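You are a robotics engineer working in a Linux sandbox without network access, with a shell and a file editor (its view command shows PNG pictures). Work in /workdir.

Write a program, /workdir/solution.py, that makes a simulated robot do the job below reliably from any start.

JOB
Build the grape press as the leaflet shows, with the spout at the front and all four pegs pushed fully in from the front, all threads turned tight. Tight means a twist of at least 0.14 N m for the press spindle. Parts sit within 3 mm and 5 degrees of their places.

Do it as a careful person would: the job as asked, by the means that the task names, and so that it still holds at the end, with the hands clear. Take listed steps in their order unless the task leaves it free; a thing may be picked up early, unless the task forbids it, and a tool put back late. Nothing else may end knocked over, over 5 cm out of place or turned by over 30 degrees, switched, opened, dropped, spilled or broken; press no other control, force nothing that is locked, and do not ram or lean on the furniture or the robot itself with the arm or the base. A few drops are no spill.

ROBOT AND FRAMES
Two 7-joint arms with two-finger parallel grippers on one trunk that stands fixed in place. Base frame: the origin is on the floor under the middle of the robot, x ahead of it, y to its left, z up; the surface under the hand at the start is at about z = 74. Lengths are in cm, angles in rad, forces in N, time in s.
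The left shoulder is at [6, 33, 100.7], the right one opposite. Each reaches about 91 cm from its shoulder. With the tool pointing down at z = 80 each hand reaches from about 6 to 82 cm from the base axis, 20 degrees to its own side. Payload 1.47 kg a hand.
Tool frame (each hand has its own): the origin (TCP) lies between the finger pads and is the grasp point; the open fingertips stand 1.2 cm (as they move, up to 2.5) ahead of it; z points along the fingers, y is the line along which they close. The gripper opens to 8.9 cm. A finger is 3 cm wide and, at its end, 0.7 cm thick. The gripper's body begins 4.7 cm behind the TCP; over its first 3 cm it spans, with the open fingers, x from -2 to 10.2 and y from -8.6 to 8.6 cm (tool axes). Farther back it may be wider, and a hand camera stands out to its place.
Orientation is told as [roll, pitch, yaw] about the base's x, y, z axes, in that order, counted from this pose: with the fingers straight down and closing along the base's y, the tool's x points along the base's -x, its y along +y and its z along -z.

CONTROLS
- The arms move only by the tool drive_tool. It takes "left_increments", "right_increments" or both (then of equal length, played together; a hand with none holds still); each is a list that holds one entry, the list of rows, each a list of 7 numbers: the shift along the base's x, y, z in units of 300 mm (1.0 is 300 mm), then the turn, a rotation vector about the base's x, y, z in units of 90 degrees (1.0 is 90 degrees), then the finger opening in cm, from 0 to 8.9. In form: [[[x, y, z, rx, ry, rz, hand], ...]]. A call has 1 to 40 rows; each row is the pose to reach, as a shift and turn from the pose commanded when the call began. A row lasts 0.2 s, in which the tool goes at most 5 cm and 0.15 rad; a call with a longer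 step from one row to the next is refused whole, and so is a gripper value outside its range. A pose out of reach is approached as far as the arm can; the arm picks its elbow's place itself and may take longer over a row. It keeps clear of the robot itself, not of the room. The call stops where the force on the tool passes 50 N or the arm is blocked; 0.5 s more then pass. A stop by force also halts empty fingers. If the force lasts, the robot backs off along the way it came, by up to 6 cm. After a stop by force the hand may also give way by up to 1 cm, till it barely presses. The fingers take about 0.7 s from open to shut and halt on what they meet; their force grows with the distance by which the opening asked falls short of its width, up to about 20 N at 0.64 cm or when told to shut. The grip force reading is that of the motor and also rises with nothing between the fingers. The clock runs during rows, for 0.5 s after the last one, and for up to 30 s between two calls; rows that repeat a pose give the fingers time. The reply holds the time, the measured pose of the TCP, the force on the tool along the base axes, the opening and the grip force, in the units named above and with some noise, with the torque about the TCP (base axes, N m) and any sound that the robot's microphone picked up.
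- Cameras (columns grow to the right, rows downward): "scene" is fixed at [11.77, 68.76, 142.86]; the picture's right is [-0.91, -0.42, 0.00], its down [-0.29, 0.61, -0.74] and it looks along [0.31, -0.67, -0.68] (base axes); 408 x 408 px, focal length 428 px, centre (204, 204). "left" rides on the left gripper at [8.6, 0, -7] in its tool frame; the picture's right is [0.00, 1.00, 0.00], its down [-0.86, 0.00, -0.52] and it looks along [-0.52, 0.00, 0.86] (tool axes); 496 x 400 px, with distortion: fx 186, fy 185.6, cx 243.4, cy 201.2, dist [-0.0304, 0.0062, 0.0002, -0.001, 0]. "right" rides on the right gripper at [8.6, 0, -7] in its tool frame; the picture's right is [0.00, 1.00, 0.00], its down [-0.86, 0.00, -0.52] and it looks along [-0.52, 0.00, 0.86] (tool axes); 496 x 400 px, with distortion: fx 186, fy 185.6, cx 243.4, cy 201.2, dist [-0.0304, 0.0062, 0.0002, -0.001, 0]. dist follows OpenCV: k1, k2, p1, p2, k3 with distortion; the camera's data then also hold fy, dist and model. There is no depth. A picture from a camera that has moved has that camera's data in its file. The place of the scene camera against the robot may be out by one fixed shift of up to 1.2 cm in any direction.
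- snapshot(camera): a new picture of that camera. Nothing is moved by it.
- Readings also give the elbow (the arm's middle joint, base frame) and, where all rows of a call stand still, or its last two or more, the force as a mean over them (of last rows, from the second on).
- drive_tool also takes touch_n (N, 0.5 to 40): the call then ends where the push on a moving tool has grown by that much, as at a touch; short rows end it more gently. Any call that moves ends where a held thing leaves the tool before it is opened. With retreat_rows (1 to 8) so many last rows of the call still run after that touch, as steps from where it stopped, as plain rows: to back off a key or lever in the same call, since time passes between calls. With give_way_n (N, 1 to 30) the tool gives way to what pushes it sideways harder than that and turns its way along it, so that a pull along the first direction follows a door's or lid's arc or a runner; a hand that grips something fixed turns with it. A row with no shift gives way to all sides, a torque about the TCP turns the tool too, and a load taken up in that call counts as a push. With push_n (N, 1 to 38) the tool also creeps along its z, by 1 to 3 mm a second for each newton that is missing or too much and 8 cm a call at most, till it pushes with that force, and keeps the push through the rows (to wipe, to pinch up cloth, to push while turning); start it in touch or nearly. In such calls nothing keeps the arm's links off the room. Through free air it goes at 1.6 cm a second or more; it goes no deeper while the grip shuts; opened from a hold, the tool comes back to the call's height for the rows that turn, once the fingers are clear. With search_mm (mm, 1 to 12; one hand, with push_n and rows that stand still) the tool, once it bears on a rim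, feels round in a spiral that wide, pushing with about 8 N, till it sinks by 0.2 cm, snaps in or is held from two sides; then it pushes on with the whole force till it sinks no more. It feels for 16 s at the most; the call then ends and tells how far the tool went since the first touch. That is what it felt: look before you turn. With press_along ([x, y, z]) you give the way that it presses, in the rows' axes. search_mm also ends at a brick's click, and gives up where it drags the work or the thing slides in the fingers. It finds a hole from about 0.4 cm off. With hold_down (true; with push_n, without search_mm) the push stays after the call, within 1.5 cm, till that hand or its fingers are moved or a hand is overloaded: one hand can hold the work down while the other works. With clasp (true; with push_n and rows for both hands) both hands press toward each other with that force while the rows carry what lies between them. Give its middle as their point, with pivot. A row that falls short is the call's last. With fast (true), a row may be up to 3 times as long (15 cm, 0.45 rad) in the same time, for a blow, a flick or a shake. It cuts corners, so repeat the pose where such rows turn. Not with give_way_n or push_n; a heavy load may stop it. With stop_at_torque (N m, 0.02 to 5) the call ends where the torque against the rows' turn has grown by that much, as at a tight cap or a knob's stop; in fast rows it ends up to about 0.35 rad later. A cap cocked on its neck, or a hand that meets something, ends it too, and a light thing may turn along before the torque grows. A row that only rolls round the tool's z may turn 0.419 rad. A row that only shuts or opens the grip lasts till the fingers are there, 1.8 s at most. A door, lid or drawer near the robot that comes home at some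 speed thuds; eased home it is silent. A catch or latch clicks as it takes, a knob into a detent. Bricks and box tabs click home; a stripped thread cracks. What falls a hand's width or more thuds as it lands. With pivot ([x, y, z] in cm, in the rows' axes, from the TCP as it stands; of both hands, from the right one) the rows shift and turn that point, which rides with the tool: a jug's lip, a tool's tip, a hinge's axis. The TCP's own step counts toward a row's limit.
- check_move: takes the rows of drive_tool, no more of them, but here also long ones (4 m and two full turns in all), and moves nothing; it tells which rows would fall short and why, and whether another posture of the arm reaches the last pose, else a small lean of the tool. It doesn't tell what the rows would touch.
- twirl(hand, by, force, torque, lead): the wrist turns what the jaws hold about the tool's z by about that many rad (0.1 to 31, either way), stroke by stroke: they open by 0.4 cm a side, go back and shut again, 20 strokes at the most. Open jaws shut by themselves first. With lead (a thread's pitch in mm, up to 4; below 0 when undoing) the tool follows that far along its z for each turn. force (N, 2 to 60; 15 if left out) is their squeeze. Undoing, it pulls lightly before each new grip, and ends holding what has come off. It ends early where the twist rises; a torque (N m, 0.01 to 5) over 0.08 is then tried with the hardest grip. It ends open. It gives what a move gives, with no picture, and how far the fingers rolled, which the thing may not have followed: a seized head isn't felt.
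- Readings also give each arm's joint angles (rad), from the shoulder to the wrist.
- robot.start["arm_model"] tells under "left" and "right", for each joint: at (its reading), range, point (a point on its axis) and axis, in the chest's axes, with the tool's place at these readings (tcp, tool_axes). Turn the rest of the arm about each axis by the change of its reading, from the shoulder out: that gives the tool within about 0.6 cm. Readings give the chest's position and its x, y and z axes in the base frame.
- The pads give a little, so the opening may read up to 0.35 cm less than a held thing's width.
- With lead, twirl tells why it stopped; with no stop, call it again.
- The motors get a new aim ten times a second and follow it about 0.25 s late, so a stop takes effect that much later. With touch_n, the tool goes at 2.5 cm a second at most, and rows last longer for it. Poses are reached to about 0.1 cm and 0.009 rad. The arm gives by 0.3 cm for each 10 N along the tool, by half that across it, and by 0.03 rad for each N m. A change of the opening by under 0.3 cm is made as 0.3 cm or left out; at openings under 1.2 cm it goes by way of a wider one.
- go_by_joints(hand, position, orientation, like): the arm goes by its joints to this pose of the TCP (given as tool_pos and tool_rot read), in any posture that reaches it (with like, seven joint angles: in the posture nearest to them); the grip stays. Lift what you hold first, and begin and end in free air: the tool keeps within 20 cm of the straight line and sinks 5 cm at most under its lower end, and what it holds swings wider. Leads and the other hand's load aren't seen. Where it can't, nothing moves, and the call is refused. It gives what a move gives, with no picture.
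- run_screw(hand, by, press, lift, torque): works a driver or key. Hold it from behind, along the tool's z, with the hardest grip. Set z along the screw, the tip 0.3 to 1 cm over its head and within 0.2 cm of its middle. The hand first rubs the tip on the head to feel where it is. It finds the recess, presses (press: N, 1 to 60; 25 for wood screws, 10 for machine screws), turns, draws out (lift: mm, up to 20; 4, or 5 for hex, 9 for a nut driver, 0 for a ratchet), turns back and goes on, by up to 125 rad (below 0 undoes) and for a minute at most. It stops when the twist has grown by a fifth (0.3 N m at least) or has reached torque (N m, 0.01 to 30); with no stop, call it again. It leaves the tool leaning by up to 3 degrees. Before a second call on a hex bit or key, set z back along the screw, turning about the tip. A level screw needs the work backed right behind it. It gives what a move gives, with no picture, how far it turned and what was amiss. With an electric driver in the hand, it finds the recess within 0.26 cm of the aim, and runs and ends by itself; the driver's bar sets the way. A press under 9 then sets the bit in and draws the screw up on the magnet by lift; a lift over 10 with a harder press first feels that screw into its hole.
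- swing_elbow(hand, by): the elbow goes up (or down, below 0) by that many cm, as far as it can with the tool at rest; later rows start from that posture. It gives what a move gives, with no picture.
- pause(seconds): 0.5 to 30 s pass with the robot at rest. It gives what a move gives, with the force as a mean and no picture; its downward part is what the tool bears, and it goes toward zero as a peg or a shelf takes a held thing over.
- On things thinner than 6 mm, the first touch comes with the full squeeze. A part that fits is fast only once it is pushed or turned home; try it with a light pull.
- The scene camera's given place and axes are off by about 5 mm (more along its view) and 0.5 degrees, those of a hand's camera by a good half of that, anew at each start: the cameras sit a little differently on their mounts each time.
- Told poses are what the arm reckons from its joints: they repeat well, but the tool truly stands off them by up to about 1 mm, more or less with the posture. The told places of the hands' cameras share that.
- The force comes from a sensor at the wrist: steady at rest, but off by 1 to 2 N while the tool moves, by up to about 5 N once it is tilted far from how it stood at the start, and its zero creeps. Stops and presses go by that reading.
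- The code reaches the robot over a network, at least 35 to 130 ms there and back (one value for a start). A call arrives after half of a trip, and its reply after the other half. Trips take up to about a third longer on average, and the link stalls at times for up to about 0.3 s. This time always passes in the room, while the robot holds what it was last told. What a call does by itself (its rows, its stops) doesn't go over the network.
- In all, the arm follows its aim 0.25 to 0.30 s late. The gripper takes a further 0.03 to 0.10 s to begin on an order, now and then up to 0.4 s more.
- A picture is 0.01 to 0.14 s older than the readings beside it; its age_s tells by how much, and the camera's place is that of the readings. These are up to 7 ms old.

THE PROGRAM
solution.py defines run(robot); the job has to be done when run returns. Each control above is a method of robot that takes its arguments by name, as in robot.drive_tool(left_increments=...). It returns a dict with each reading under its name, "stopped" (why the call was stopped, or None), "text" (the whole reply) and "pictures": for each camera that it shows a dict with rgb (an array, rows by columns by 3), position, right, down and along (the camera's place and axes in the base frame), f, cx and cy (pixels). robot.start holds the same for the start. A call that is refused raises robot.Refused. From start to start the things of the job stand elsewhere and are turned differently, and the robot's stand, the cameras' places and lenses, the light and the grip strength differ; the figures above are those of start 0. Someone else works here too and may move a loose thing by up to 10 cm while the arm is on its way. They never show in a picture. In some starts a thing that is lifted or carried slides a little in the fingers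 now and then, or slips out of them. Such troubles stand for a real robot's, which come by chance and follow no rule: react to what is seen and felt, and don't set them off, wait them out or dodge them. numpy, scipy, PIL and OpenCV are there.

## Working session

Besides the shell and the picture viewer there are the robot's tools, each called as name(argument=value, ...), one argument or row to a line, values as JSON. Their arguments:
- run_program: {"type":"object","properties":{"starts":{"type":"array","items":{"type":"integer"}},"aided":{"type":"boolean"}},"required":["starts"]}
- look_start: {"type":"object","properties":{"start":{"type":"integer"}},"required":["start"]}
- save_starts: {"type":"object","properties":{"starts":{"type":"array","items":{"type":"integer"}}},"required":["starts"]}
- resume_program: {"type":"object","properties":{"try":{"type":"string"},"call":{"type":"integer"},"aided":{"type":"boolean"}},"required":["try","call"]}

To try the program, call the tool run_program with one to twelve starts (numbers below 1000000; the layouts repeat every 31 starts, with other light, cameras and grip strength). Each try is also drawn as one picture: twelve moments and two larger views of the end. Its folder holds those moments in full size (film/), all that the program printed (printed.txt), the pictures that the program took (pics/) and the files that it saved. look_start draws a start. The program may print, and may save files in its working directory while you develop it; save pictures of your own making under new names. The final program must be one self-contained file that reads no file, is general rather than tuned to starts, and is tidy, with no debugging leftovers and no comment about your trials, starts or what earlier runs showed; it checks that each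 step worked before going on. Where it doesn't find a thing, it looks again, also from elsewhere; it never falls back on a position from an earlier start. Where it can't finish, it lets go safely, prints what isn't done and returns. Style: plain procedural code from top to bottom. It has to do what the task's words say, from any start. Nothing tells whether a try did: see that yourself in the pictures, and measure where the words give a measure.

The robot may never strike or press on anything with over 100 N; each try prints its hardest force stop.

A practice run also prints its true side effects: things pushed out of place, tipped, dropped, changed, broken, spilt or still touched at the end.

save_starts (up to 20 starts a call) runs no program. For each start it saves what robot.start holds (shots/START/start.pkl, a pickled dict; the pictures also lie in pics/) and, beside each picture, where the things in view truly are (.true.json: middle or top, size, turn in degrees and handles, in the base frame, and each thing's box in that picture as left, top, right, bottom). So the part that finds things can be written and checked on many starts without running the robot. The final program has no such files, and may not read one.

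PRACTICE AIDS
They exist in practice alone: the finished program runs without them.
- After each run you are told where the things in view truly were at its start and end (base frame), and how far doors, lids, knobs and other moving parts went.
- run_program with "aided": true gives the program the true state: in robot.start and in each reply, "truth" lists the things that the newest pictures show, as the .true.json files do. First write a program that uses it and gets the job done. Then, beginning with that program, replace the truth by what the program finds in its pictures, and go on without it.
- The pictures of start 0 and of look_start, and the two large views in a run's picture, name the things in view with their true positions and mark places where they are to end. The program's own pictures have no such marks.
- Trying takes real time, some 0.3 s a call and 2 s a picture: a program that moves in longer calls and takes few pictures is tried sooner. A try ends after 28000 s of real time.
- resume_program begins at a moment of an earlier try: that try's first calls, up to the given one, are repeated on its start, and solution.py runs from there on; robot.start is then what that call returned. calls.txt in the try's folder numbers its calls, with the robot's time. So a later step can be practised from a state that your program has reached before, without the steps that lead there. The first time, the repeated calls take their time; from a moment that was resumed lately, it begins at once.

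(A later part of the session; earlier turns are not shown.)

View /workdir/tmp/all0.png

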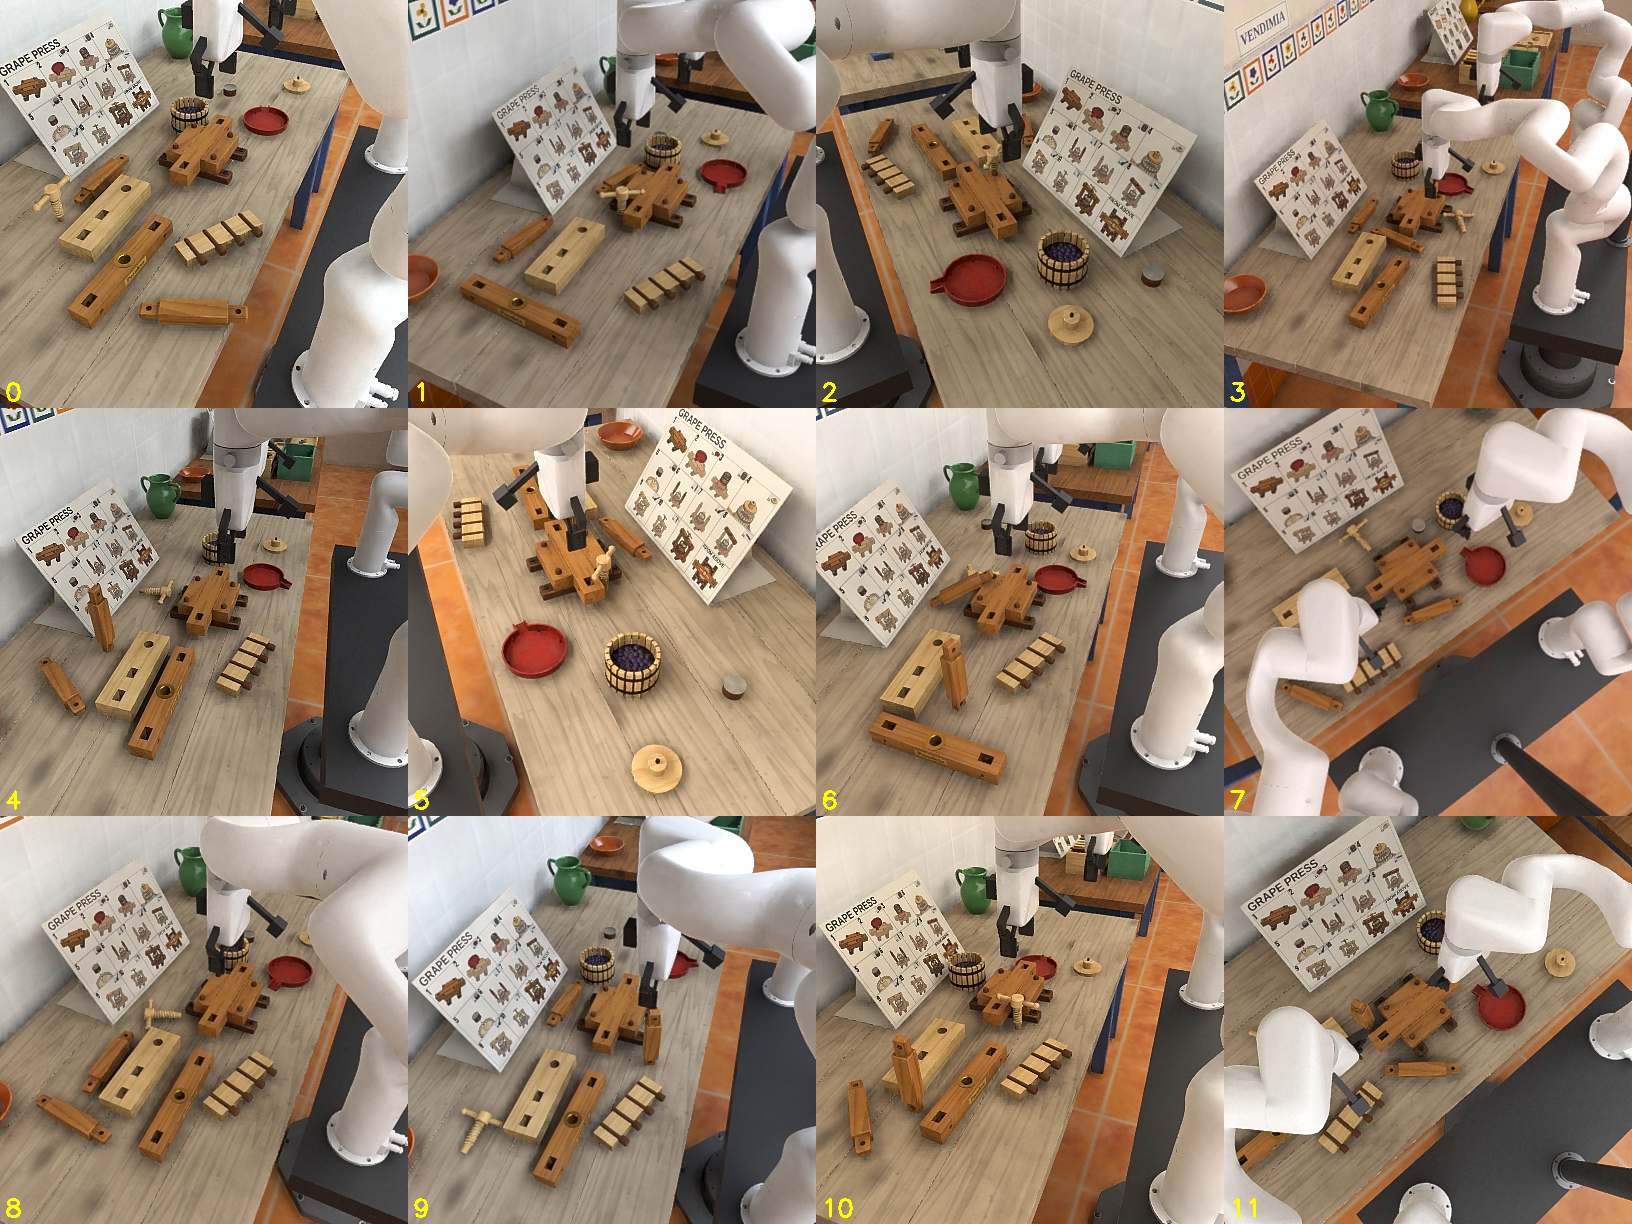

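View /workdir/tmp/all1.png

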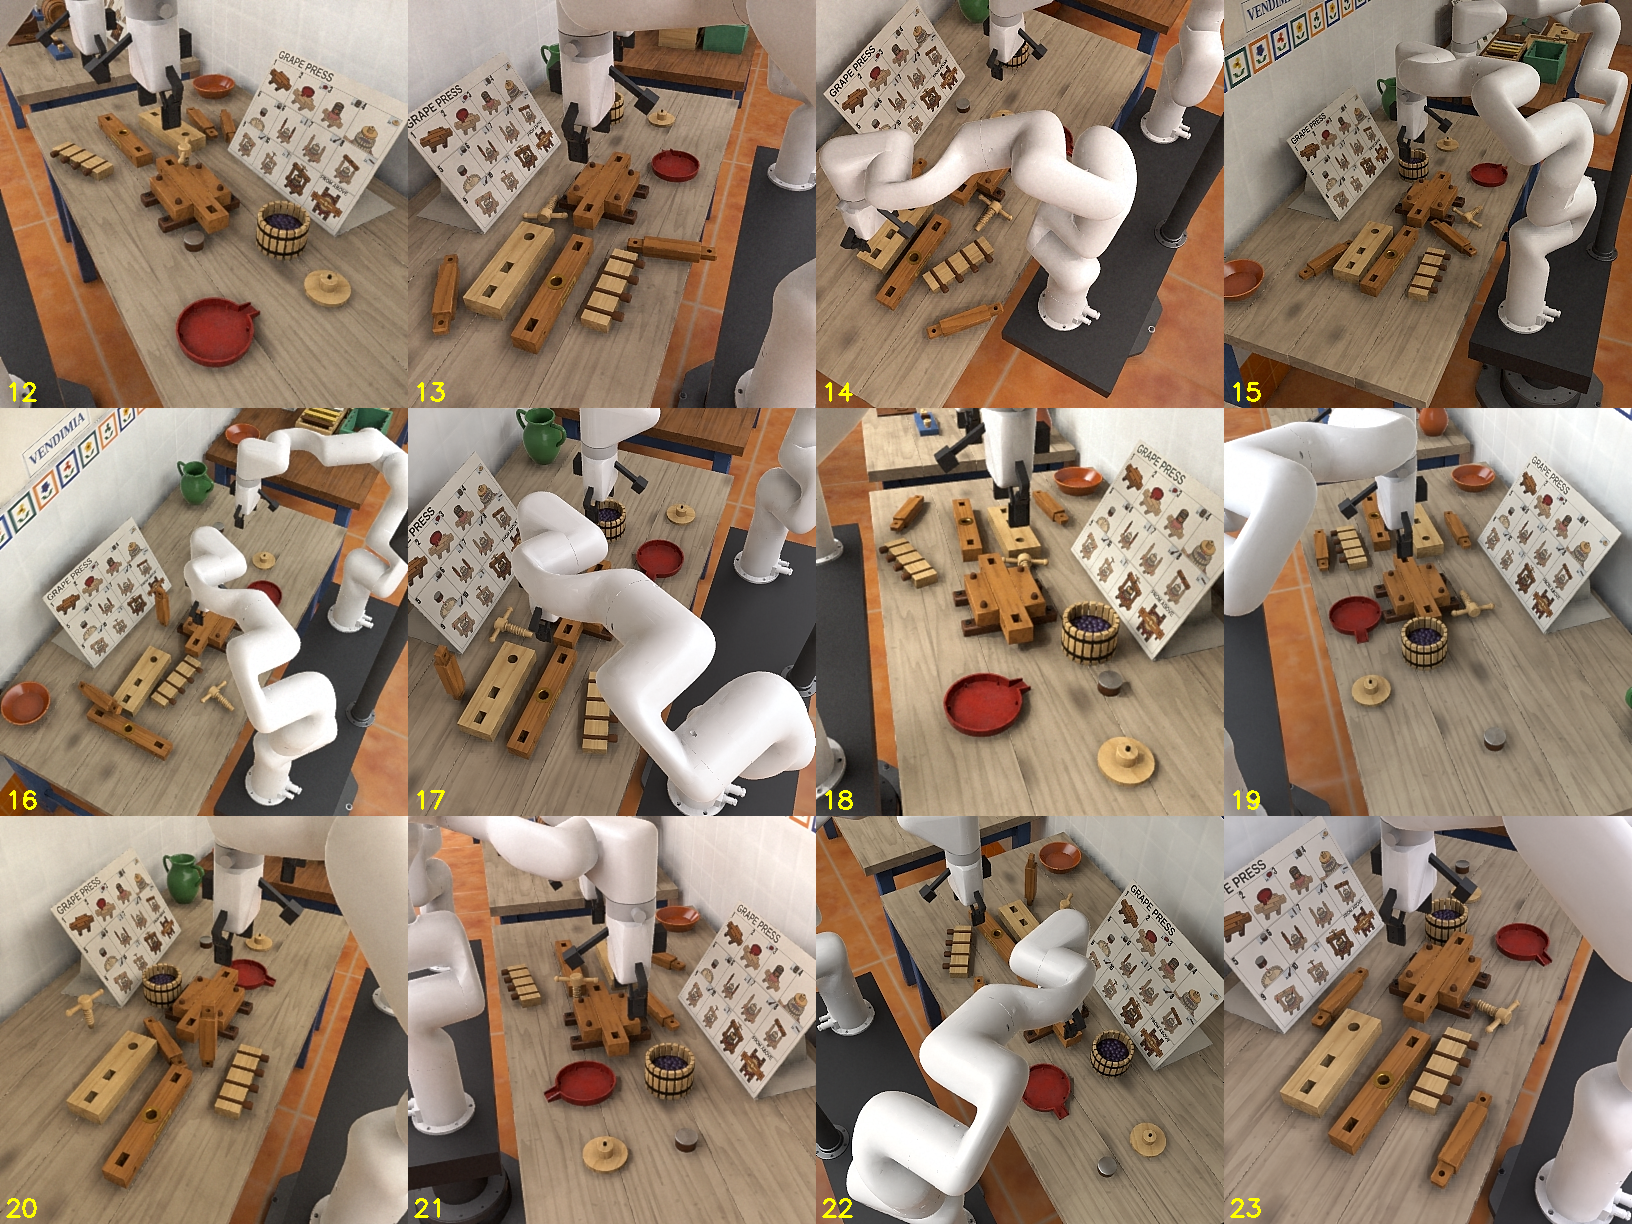

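View /workdir/tmp/all2.png

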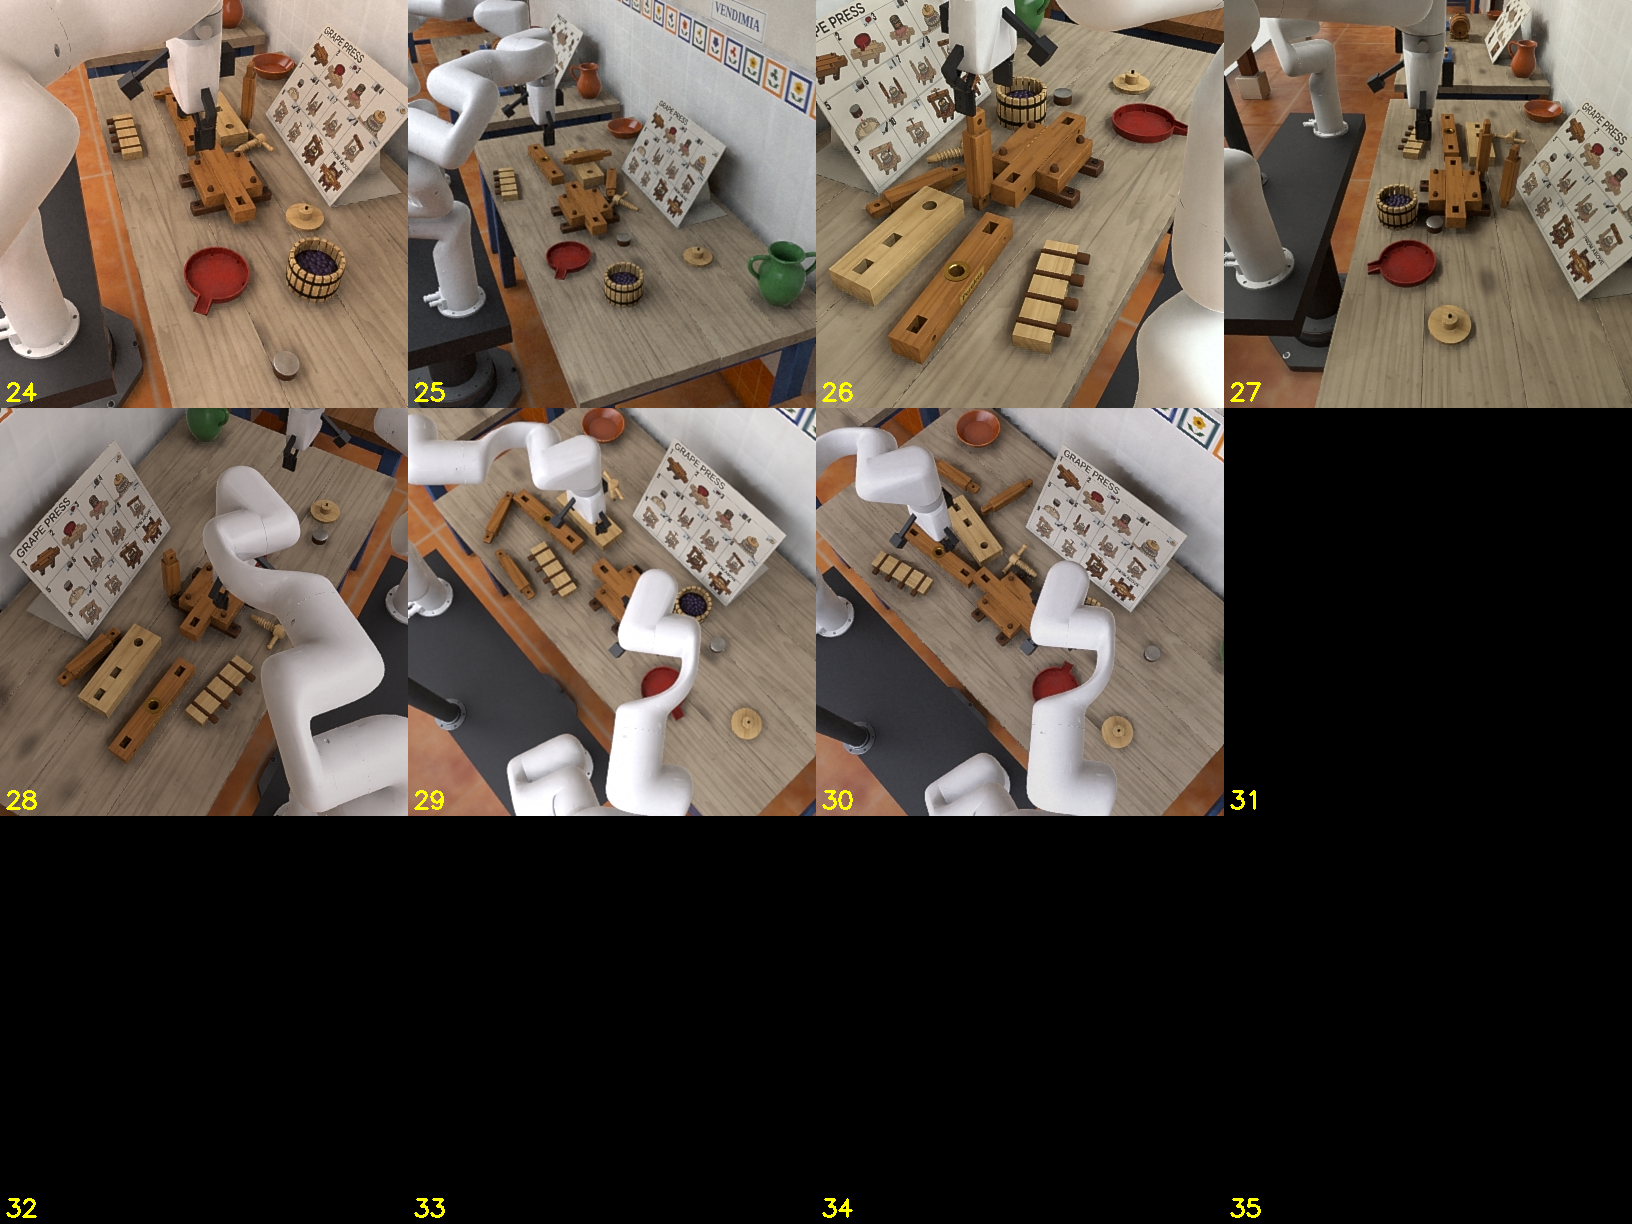

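```bash
cd /workdir; mkdir -p dev; cat > dev/exlib.py <<'EOF'
import numpy as np, pickle, time
from scipy.spatial.transform import Rotation as Rot
R0=np.diag([-1.,1,-1])
def Rz(a): return Rot.from_euler('z',a).as_matrix()
def Ry(a): return Rot.from_euler('y',a).as_matrix()
def Rx(a): return Rot.from_euler('x',a).as_matrix()
def rpy2R(r): return Rot.from_euler('xyz',r).as_matrix()@R0
def R2rpy(R): return Rot.from_matrix(R@R0).as_euler('xyz')
D=np.pi/180
class S: pass
def init(robot):
    S.robot=robot; S.last=robot.start; S.cmd={}; S.grip={}; S.shots=[]
    for h in ('left','right'):
        S.cmd[h]=(np.array(robot.start[h+'_tool_pos']),rpy2R(robot.start[h+'_tool_rot'])); S.grip[h]=8.9
def pose(h): return np.array(S.last[h+'_tool_pos']),rpy2R(S.last[h+'_tool_rot'])
def move(h,p,R=None,g=None,step=4.0,rstep=0.13,**kw):
    p0,Ra=S.cmd[h]
    if R is None: R=Ra
    if g is not None: S.grip[h]=g
    d=np.array(p)-p0; rv=Rot.from_matrix(R@Ra.T).as_rotvec()
    n=int(max(1,np.ceil(np.linalg.norm(d)/step),np.ceil(np.linalg.norm(rv)/rstep)))
    rows=[list(d*k/n/30)+list(rv*k/n/(np.pi/2))+[S.grip[h]] for k in range(1,n+1)]
    r=S.robot.drive_tool(**{h+'_increments':[rows]},**kw)
    S.last=r
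    if r['stopped']:
        print('STOP',r['stopped']); S.cmd[h]=pose(h)
    else: S.cmd[h]=(np.array(p,float),R)
    return r
def snap(c,name=''):
    r=S.robot.snapshot(camera=c)
    pic=r['pictures'][c]; S.shots.append((name,c,pic,{k:v for k,v in r.items() if k!='pictures'}))
    return pic
def dump(): pickle.dump(S.shots,open('shots.pkl','wb'))
CAMP=np.array([8.6,0,-7.])
def look(h,campos,yaw,pitch):
    # pitch: 0 camera straight down; positive tilts toward +x rotated by yaw
    R=Rz(yaw)@Ry(np.arcsin(0.517)-pitch)@R0
    return move(h,np.array(campos)-R@CAMP,R)
EOF
cat dev/exlib.py > solution.py; cat >> solution.py <<'EOF'
def run(robot):
    init(robot)
    t=time.time()
    r=move('left',[40,15,108])
    print(r['text']); print(r.keys(), r['pictures'].keys(), time.time()-t)
    r=move('right',[30,-45,108])
    for i,(x,y,z) in enumerate([(58,-8,103),(66,2,102),(66,-8,102),(66,-18,102),(62,-18,96),(62,-8,96),(62,2,96)]):
        look('left',(x,y,z),0,60*D)
        t=time.time()
        snap('left','leaf%d'%i); print(time.time()-t, S.last['left_tool_pos'])
    print(S.robot.snapshot(camera='scene')['text'])
    print(robot.check_move(left_increments=[[[2,0,0,0,0,0,8.9]]]))
    dump()
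EOF
python3 - <<'EOF'
import pickle,numpy as np
d=pickle.load(open('/workdir/shots/0/start.pkl','rb'))
p=d['pictures']['scene']
def ray(u,v): 
    r=p['along']+p['right']*(u-p['cx'])/p['f']+p['down']*(v-p['cy'])/p['f']; return r
for u,v in [(212/3,540/3),(482/3,315/3)]:
    r=ray(u,v); print(p['position']+r*(74-p['position'][2])/r[2])
import json
print([t for t in json.load(open('/workdir/shots/1/pics/000_scene.true.json'))['things'] if 'leaf' in t['name']])
EOF
```

```text
[77.80073247  7.38228503 74.        ]
[ 75.5725307  -34.91937217  74.        ]
[{'name': 'press leaflet', 'centre': [76.7, -6.5, 87.3], 'size': [42.0, 19.3, 26.5], 'yaw': -88.0, 'tilt': 0, 'foot_top_z': [74.0, 100.5], 'box': [82, 56, 209, 217]}]
```

```bash
cd /workdir; cat dev/exlib.py > solution.py; cat >> solution.py <<'EOF'
def run(robot):
    init(robot)
    t=time.time()
    r=move('left',[40,15,108])
    print(r['text']); print(r.keys(), r['pictures'].keys(), time.time()-t)
    r=move('right',[30,-50,108])
    for i,(x,y,z,pt) in enumerate([(58,-14,103,65),(70,0,100,75),(70,-9,100,75),(69,-19,100,75),(69,-28,100,75),(66,-28,92,70),(66,-19,92,70),(66,-9,92,70),(66,0,92,70)]):
        look('left',(x,y,z),0,pt*D)
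        t=time.time()
        snap('left','leaf%d'%i); print(time.time()-t, S.last['left_tool_pos'])
    print(S.robot.snapshot(camera='scene')['text'])
    print(robot.check_move(left_increments=[[[2,0,0,0,0,0,8.9]]]))
    dump()
EOF
```

```text
(no output)
```

run_program(
  starts=[0],
  aided=true,
)

```text
start 0: the program ran to its end; ended at 21 s after 22 calls; force stops 0; side effects: none; picture: runs/004_start0/film.png
truly, at the start (base frame, cm): must pan middle [41.7, -36.9, 75.0], turned 21.0 degrees; grape basket middle [60.1, -24.4, 77.7], turned -32.0 degrees; pressing plate middle [39.0, -60.3, 76.1], turned -150.0 degrees; thrust block middle [57.7, -48.0, 75.2], turned -55.0 degrees; press beam middle [48.2, 27.5, 75.9], turned 86.0 degrees; press post middle [31.5, 31.2, 75.6], turned -67.0 degrees; walnut peg middle [37.4, 18.7, 76.5], turned -122.0 degrees; walnut peg middle [32.5, 10.9, 76.5], turned -122.0 degrees; press post middle [68.4, 6.6, 75.6], turned 179.0 degrees; walnut peg middle [35.0, 14.8, 76.5], turned -122.0 degrees; walnut peg middle [30.1, 7.0, 76.5], turned -122.0 degrees; press spindle middle [69.6, 21.4, 78.8], turned 92.0 degrees; peg holder middle [34.6, 12.4, 75.3], turned -122.0 degrees; post holder middle [59.5, 17.0, 75.9], turned -90.0 degrees
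truly, at the end (base frame, cm): must pan middle [41.7, -36.9, 75.0], turned 21.0 degrees; grape basket middle [60.1, -24.4, 77.7], turned -32.0 degrees; pressing plate middle [39.0, -60.3, 76.1], turned -150.0 degrees; thrust block middle [57.7, -48.0, 75.2], turned -55.0 degrees; press beam middle [48.2, 27.5, 75.9], turned 86.0 degrees; press post middle [31.5, 31.2, 75.6], turned -67.0 degrees; walnut peg middle [37.4, 18.7, 76.5], turned -122.0 degrees; walnut peg middle [32.5, 10.9, 76.5], turned -122.0 degrees; press post middle [68.4, 6.6, 75.6], turned 179.0 degrees; walnut peg middle [35.0, 14.8, 76.5], turned -122.0 degrees; walnut peg middle [30.1, 7.0, 76.5], turned -122.0 degrees; press spindle middle [69.6, 21.4, 78.8], turned 92.0 degrees; post holder middle [59.5, 17.0, 75.9], turned -90.0 degrees; clay dish middle [86.0, 41.0, 76.0], turned 0.0 degrees; press leaflet middle [84.9, -11.4, 87.3], turned -92.0 degrees
 91.83]
0.5776410102844238 [77.71, 2.83, 91.77]
0.6807656288146973 [77.77, 12.86, 91.74]
0.6267001628875732 [77.7, 21.93, 91.79]
taken
{'stopped': None, 'text': 'left hand would fall short: row 1 (row 1: the arm is stretched; short by 46.6 cm and 0.0 rad; no clear posture reaches the last pose from here)', 'left hand would fall short': 'row 1 (row 1: the arm is stretched; short by 46.6 cm and 0.0 rad; no clear posture reaches the last pose from here)', 'truth': [{'name': 'must pan', 'centre': [41.7, -36.9, 75.0], 'size': [13.2, 15.7, 2.0], 'yaw': 21.0, 'tilt': 0, 'foot_top_z': [74.0, 76.0]}, {'name': 'grape basket', 'centre': [60.1, -24.4, 77.7], 'size': [10.4, 10.4, 7.5], 'yaw': -32.0, 'tilt': 0, 'foot_top_z': [74.0, 81.5]}, {'name': 'pressing plate', 'centre': [39.0, -60.3, 76.1], 'size': [8.5, 8.5, 4.2], 'yaw': -150.0, 'tilt': 0, 'foot_top_z':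 [74.0, 78.2]}, {'name': 'thrust block', 'centre': [57.7, -48.0, 75.2], 'size': [4.3, 4.3, 2.4], 'yaw': -55.0, 'tilt': 0, 'foot_top_z': [74.0, 76.4]}, {'name': 'press beam', 'centre': [48.2, 27.5, 75.9], 'size': [27.4, 4.8, 3.8], 'yaw': 86.0, 'tilt': 0, 'foot_top_z': [74.0, 77.8]}, {'name': 'press post', 'centre': [31.5, 31.2, 75.6], 'size': [3.6, 3.2, 19.4], 'yaw': -67.0, 'tilt': 90, 'foot_top_z': [74.0, 77.2]}, {'name': 'walnut peg', 'centre': [37.4, 18.7, 76.5], 'size': [1.8, 1.8, 7.6], 'yaw': -122.0, 'tilt': 90, 'foot_top_z': [75.4, 77.5]}, {'name': 'walnut peg', 'centre': [32.5, 10.9, 76.5], 'size': [1.8, 1.8, 7.6], 'yaw': -122.0, 'tilt': 90, 'foot_top_z': [75.4, 77.5]}, {'name': 'press post', 'centre': [68.4, 6.6, 75.6], 'size': [3.6, 3.2, 19.4], 'yaw': 179.0, 'tilt': 90, 'foot_top_z': [74.0, 77.2]}, {'name': 'walnut peg', 'centre': [35.0, 14.8, 76.5], 'size': [1.8, 1.8, 7.6], 'yaw': -122.0, 'tilt': 90, 'foot_top_z': [75.4, 77.5]}, {'name': 'walnut peg', 'centre': [30.1, 7.0, 76.5], 'size': [1.8, 1.8, 7.6], 'yaw': -122.0, 'tilt': 90, 'foot_top_z': [75.4, 77.5]}, {'name': 'press spindle', 'centre': [69.6, 21.4, 78.8], 'size': [11.6, 3.2, 9.7], 'yaw': 92.0, 'tilt': 0, 'foot_top_z': [74.0, 83.7]}, {'name': 'post holder', 'centre': [59.5, 17.0, 75.9], 'size': [23.0, 8.0, 3.8], 'yaw': -90.0, 'tilt': 0, 'foot_top_z': [74.0, 77.8]}, {'name': 'clay dish', 'centre': [86.0, 41.0, 76.0], 'size': [14.8, 14.8, 4.0], 'yaw': 0.0, 'tilt': 0, 'foot_top_z': [74.0, 78.0]}, {'name': 'press leaflet', 'centre': [84.9, -11.4, 87.3], 'size': [42.0, 19.3, 26.5], 'yaw': -92.0, 'tilt': 0, 'foot_top_z': [74.0, 100.5]}], 'pictures': {}}
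```

```bash
cd /workdir/runs/004_start0; ls . pics film; cut -c1-300 printed.txt; cat calls.txt | cut -c1-200; python3 -c "
import cv2,glob
fs=sorted(glob.glob('pics/*left.png'));print(fs)
"
```

```text
.:
calls.txt
film
film.png
pics
printed.txt
shots.pkl
solution.py

film:
00_0s.png
01_0s.png
02_7s.png
03_7s.png
04_13s.png
05_13s.png
06_19s.png
07_19s.png
08_20s.png
09_20s.png
10_21s.png
11_21s.png

pics:
000_left.json
000_left.png
000_right.json
000_right.png
000_scene.json
000_scene.png
005_left.json
005_left.png
007_left.json
007_left.png
009_left.json
009_left.png
012_left.json
012_left.png
014_left.json
014_left.png
016_left.json
016_left.png
018_left.json
018_left.png
021_left.json
021_left.png
023_left.json
023_left.png
024_scene.json
024_scene.png
t: 1.2
left_tool_pos: [40.0, 15.09, 107.95]
left_tool_rot: [-0.003, 0.0, -0.002]
left_wrist_force: [0.1, -0.3, -0.1]
left_torque: [0.05, 0.0, 0.01]
left_grip_width: 8.88
left_grip_force: 0.0
left_joint angles: [0.572, -0.321, -0.075, 2.044, -0.021, 1.415, -2.637]
left_elbow: [2.61, 35.68, 130.2]
right_tool_pos: [37.47, -27.13, 107.84]
right_tool_rot: [0.0, 0.0, 0.0]
right_wrist_force: [0.2, 0.2, 0.0]
right_torque: [-0.02, 0.03, 0.0]
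right_grip_width: 8.88
right_grip_force: 0.1
right_joint angles: [1.265, -0.805, -0.7, 2.185, -0.482, 1.621, -2.431]
right_elbow: [3.7, -51.5, 123.92]
left joints allow a turn about the tool's z of: [0.524, -6.283]
chest position: [0.0, 0.01, 100.7]
chest axes: [[1.0, 0.0, 0.0], [0.0, 1.0, 0.0], [0.0, 0.0, 1.0]]
dict_keys(['stopped', 'text', 't', 'left_tool_pos', 'left_tool_rot', 'left_wrist_force', 'left_torque', 'left_grip_width', 'left_grip_force', 'left_joint angles', 'left_elbow', 'right_tool_pos', 'right_tool_rot', 'right_wrist_force', 'right_torque', 'right_grip_width', 'right_grip_force', 'right_joi
0.924074649810791 [69.07, -13.97, 102.21]
0.6019189357757568 [81.03, -0.09, 100.99]
0.6130542755126953 [80.95, -5.47, 100.92]
0.6687119007110596 [80.79, -5.89, 100.79]
0.5649533271789551 [80.75, -6.03, 100.73]
0.5351629257202148 [77.74, -6.11, 91.83]
0.5776410102844238 [77.71, 2.83, 91.77]
0.6807656288146973 [77.77, 12.86, 91.74]
0.6267001628875732 [77.7, 21.93, 91.79]
taken
{'stopped': None, 'text': 'left hand would fall short: row 1 (row 1: the arm is stretched; short by 46.6 cm and 0.0 rad; no clear posture reaches the last pose from here)', 'left hand would fall short': 'row 1 (row 1: the arm is stretched; short by 46.6 cm and 0.0 rad; no clear posture reaches the l
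1 1.2 s drive_tool
2 4.0 s drive_tool
3 6.9 s drive_tool
4 6.9 s snapshot
5 9.4 s drive_tool
6 9.4 s snapshot
7 11.3 s drive_tool
8 11.4 s snapshot
9 13.1 s drive_tool
10 13.1 s snapshot
11 14.1 s drive_tool
12 14.1 s snapshot
13 15.4 s drive_tool
14 15.4 s snapshot
15 17.5 s drive_tool
16 17.5 s snapshot
17 18.9 s drive_tool
18 19.0 s snapshot
19 20.4 s drive_tool
20 20.4 s snapshot
21 20.5 s snapshot
22 20.6 s check_move
['pics/000_left.png', 'pics/005_left.png', 'pics/007_left.png', 'pics/009_left.png', 'pics/012_left.png', 'pics/014_left.png', 'pics/016_left.png', 'pics/018_left.png', 'pics/021_left.png', 'pics/023_left.png']
```

View /workdir/runs/004_start0/film.png

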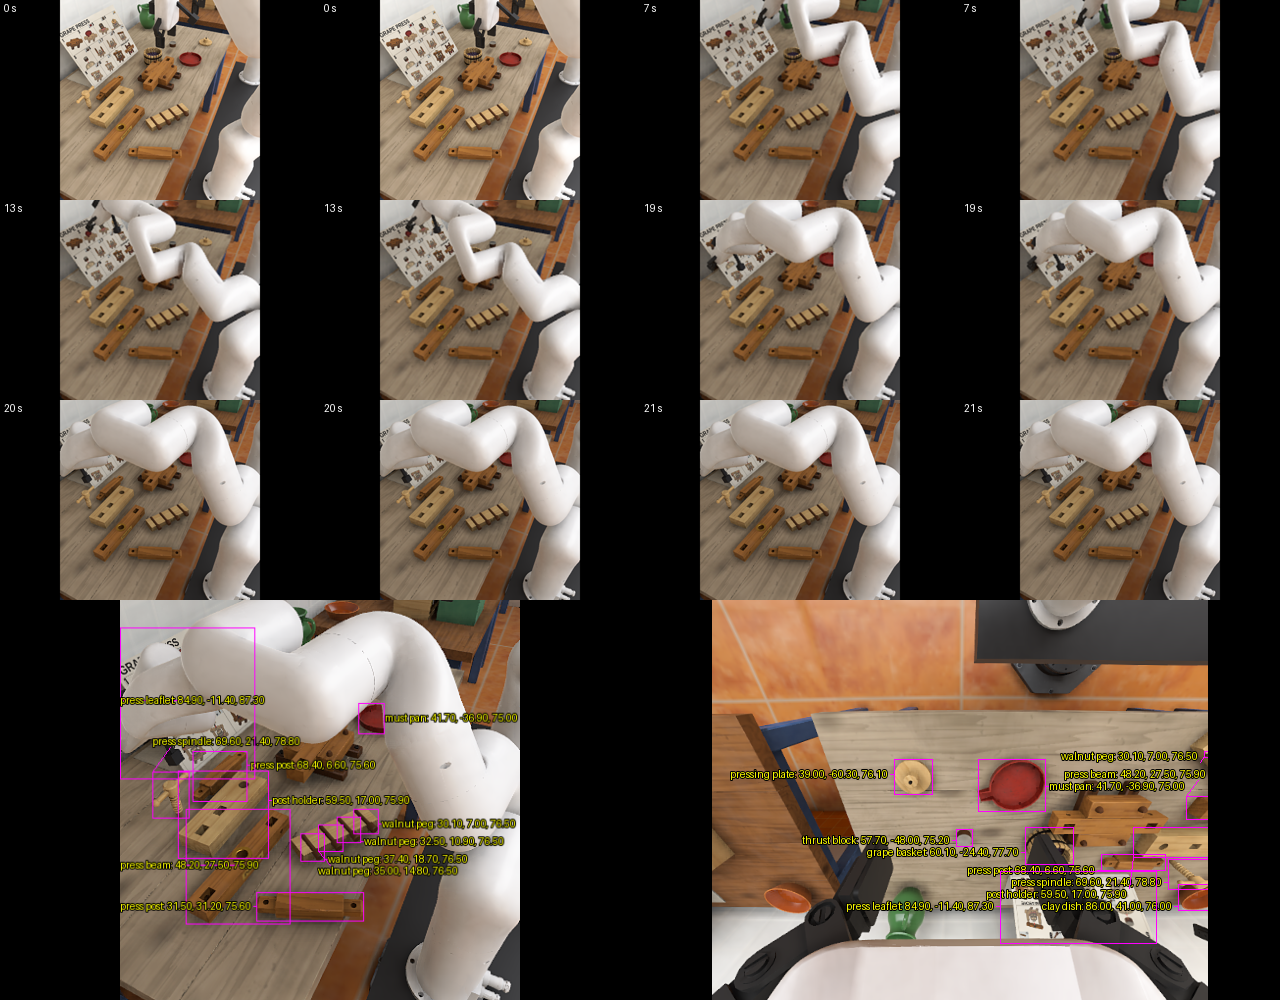

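```bash
cd /workdir/runs/004_start0; python3 -c "
import cv2,glob,numpy as np
fs=['005','007','009','016','018','021']
ims=[cv2.resize(cv2.imread(f'pics/{f}_left.png')[::-1,::-1][60:],None,fx=1.7,fy=1.7,interpolation=cv2.INTER_CUBIC) for f in fs]
cv2.imwrite('/workdir/tmp/a.png',np.vstack([np.hstack(ims[0:2]),np.hstack(ims[2:4]),np.hstack(ims[4:6])]))
"
```

```text
(no output)
```

View /workdir/tmp/a.png

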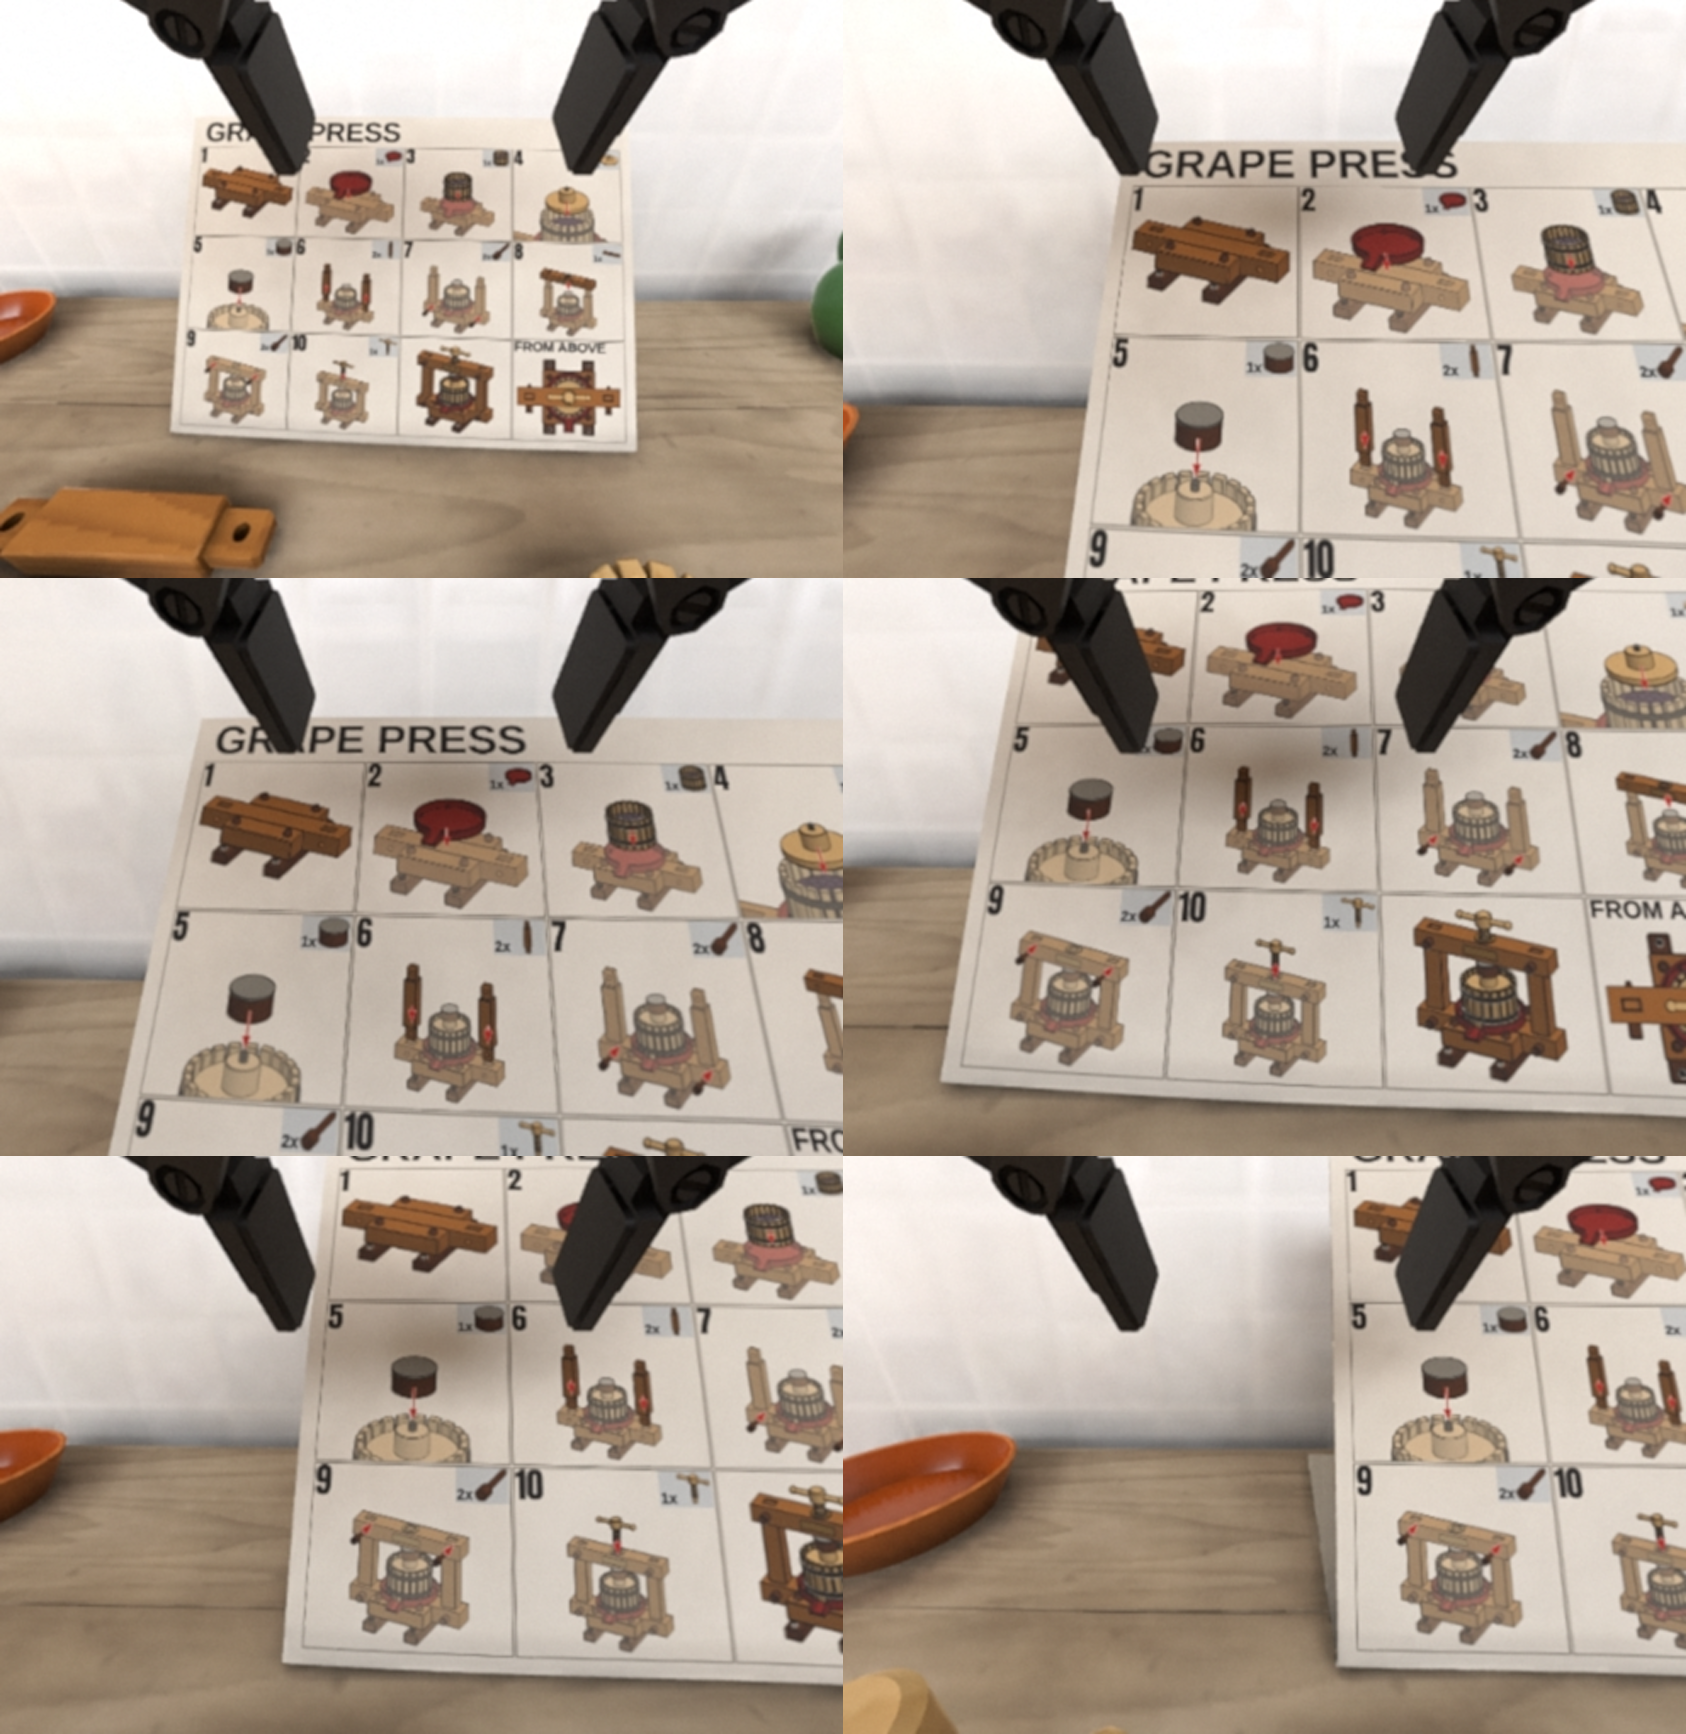

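```bash
cd /workdir
python3 - <<'EOF'
import pickle,numpy as np
d=pickle.load(open('/workdir/shots/0/start.pkl','rb'))
p=d['pictures']['scene']
def ray(u,v): 
    r=p['along']+p['right']*(u-p['cx'])/p['f']+p['down']*(v-p['cy'])/p['f']; return r
for u,v in [(552/3,492/3),(660/3,363/3)]:
    r=ray(u,v); print(p['position']+r*(80-p['position'][2])/r[2])
EOF
python3 - <<'EOF'
import re
s=open('/workdir/dev/exlib.py').read()
s=s.replace("p0,Ra=S.cmd[h]","p0,Ra=pose(h)")
s=s.replace("""    n=int(max(1""","""    if np.linalg.norm(rv)>1.5:
        pass
    n=int(max(1""")
s+='''
def gojoints(h,p,R,like=None):
    kw={} if like is None else {'like':list(like)}
    try:
        r=S.robot.go_by_joints(hand=h,position=[float(v) for v in p],orientation=[float(v) for v in R2rpy(R)],**kw)
    except S.robot.Refused as e:
        print('REFUSED',e); return None
    S.last=r
    if r['stopped']: print('STOP',r['stopped'])
    return r
def lookpose(target,dist,yaw,pitch):
    R=Rz(yaw)@Ry(np.arcsin(0.517)-pitch)@R0
    along=R@np.array([-0.517,0,0.856])
    cam=np.array(target)-along*dist
    return cam-R@CAMP,R
def lookat(h,target,dist,yaw,pitch,name=''):
    p,R=lookpose(target,dist,yaw*D,pitch*D)
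    p0,Ra=pose(h)
    if np.linalg.norm(Rot.from_matrix(R@Ra.T).as_rotvec())>0.9:
        gojoints(h,p+[0,0,0],R)
    move(h,p,R)
    print(name,np.round(p,1),np.round(pose(h)[0]-p,2),S.last[h+'_joint angles'])
    snap(h,name)
'''
open('/workdir/dev/exlib.py','w').write(s)
EOF
cat dev/exlib.py > solution.py; cat >> solution.py <<'EOF'
def run(robot):
    init(robot)
    move('right',[30,-50,108])
    B=np.array([49.,-8,80])
    L='left'
    lookat(L,B,22,0,10,'base_top0')
    lookat(L,B+[0,10,0],14,0,10,'base_mortL')
    lookat(L,B+[0,-10,0],14,0,10,'base_mortR')
    lookat(L,B+[0,0,-2],22,0,45,'base_front')
    lookat(L,B+[-2,10,-2],15,0,60,'base_frontL')
    lookat(L,B+[-2,-10,-2],15,0,60,'base_frontR')
    lookat(L,B,22,45,30,'base_45')
    lookat(L,B,22,90,20,'base_90')
    lookat(L,B,22,135,20,'base_135')
    lookat(L,B,22,180,30,'base_180')
    lookat(L,B,22,225,30,'base_225')
    lookat(L,B+[0,5,0],24,270,45,'base_270')
    lookat(L,[48.2,27.5,77],22,270,10,'beam_270')
    lookat(L,[48.2,27.5,77],20,180,10,'beam_180')
    lookat(L,[48.2,27.5,77],20,90,10,'beam_90')
    lookat(L,[48.2,27.5,77],20,0,10,'beam_0')
    lookat(L,[48.2,27.5,77],20,0,55,'beam_front')
    lookat(L,[48.2,27.5,77],12,0,10,'beam_nut')
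    lookat(L,[48.9,37.5,77],12,0,15,'beam_mort')
    lookat(L,[59.5,17,77],18,0,10,'holder')
    lookat(L,[69.6,21.4,79],15,0,60,'spindle0')
    lookat(L,[69.6,21.4,79],17,0,15,'spindle1')
    lookat(L,[69.6,21.4,79],17,70,50,'spindle2')
    lookat(L,[31.5,31.2,76],15,113,10,'post0')
    lookat(L,[31.5,31.2,76],15,113,55,'post1')
    lookat(L,[34.6,12.4,76],13,150,10,'pegs0')
    lookat(L,[34.6,12.4,76],15,60,50,'pegs1')
    lookat(L,[34.6,12.4,76],15,150,45,'pegs2')
    move(L,[35,45,105])
    L='right'
    for nm,c,z in (('pan',[41.7,-36.9],75),('basket',[60.1,-24.4],79),('block',[57.7,-48],75),('plate',[39,-60.3],76)):
        lookat(L,c+[z],15,0,10,nm+'0')
        lookat(L,c+[z],14,0,62,nm+'1')
        lookat(L,c+[z],16,-90,30,nm+'2')
    lookat(L,[80,-26,82],14,0,70,'leaf_a')
    lookat(L,[82,-26,88],14,0,70,'leaf_b')
    lookat(L,[80,-17,81],12,0,70,'leaf_c')
    dump()
EOF
```

```text
[51.12022758 -3.78059559 80.        ]
[ 51.00287086 -25.24372411  80.        ]
```

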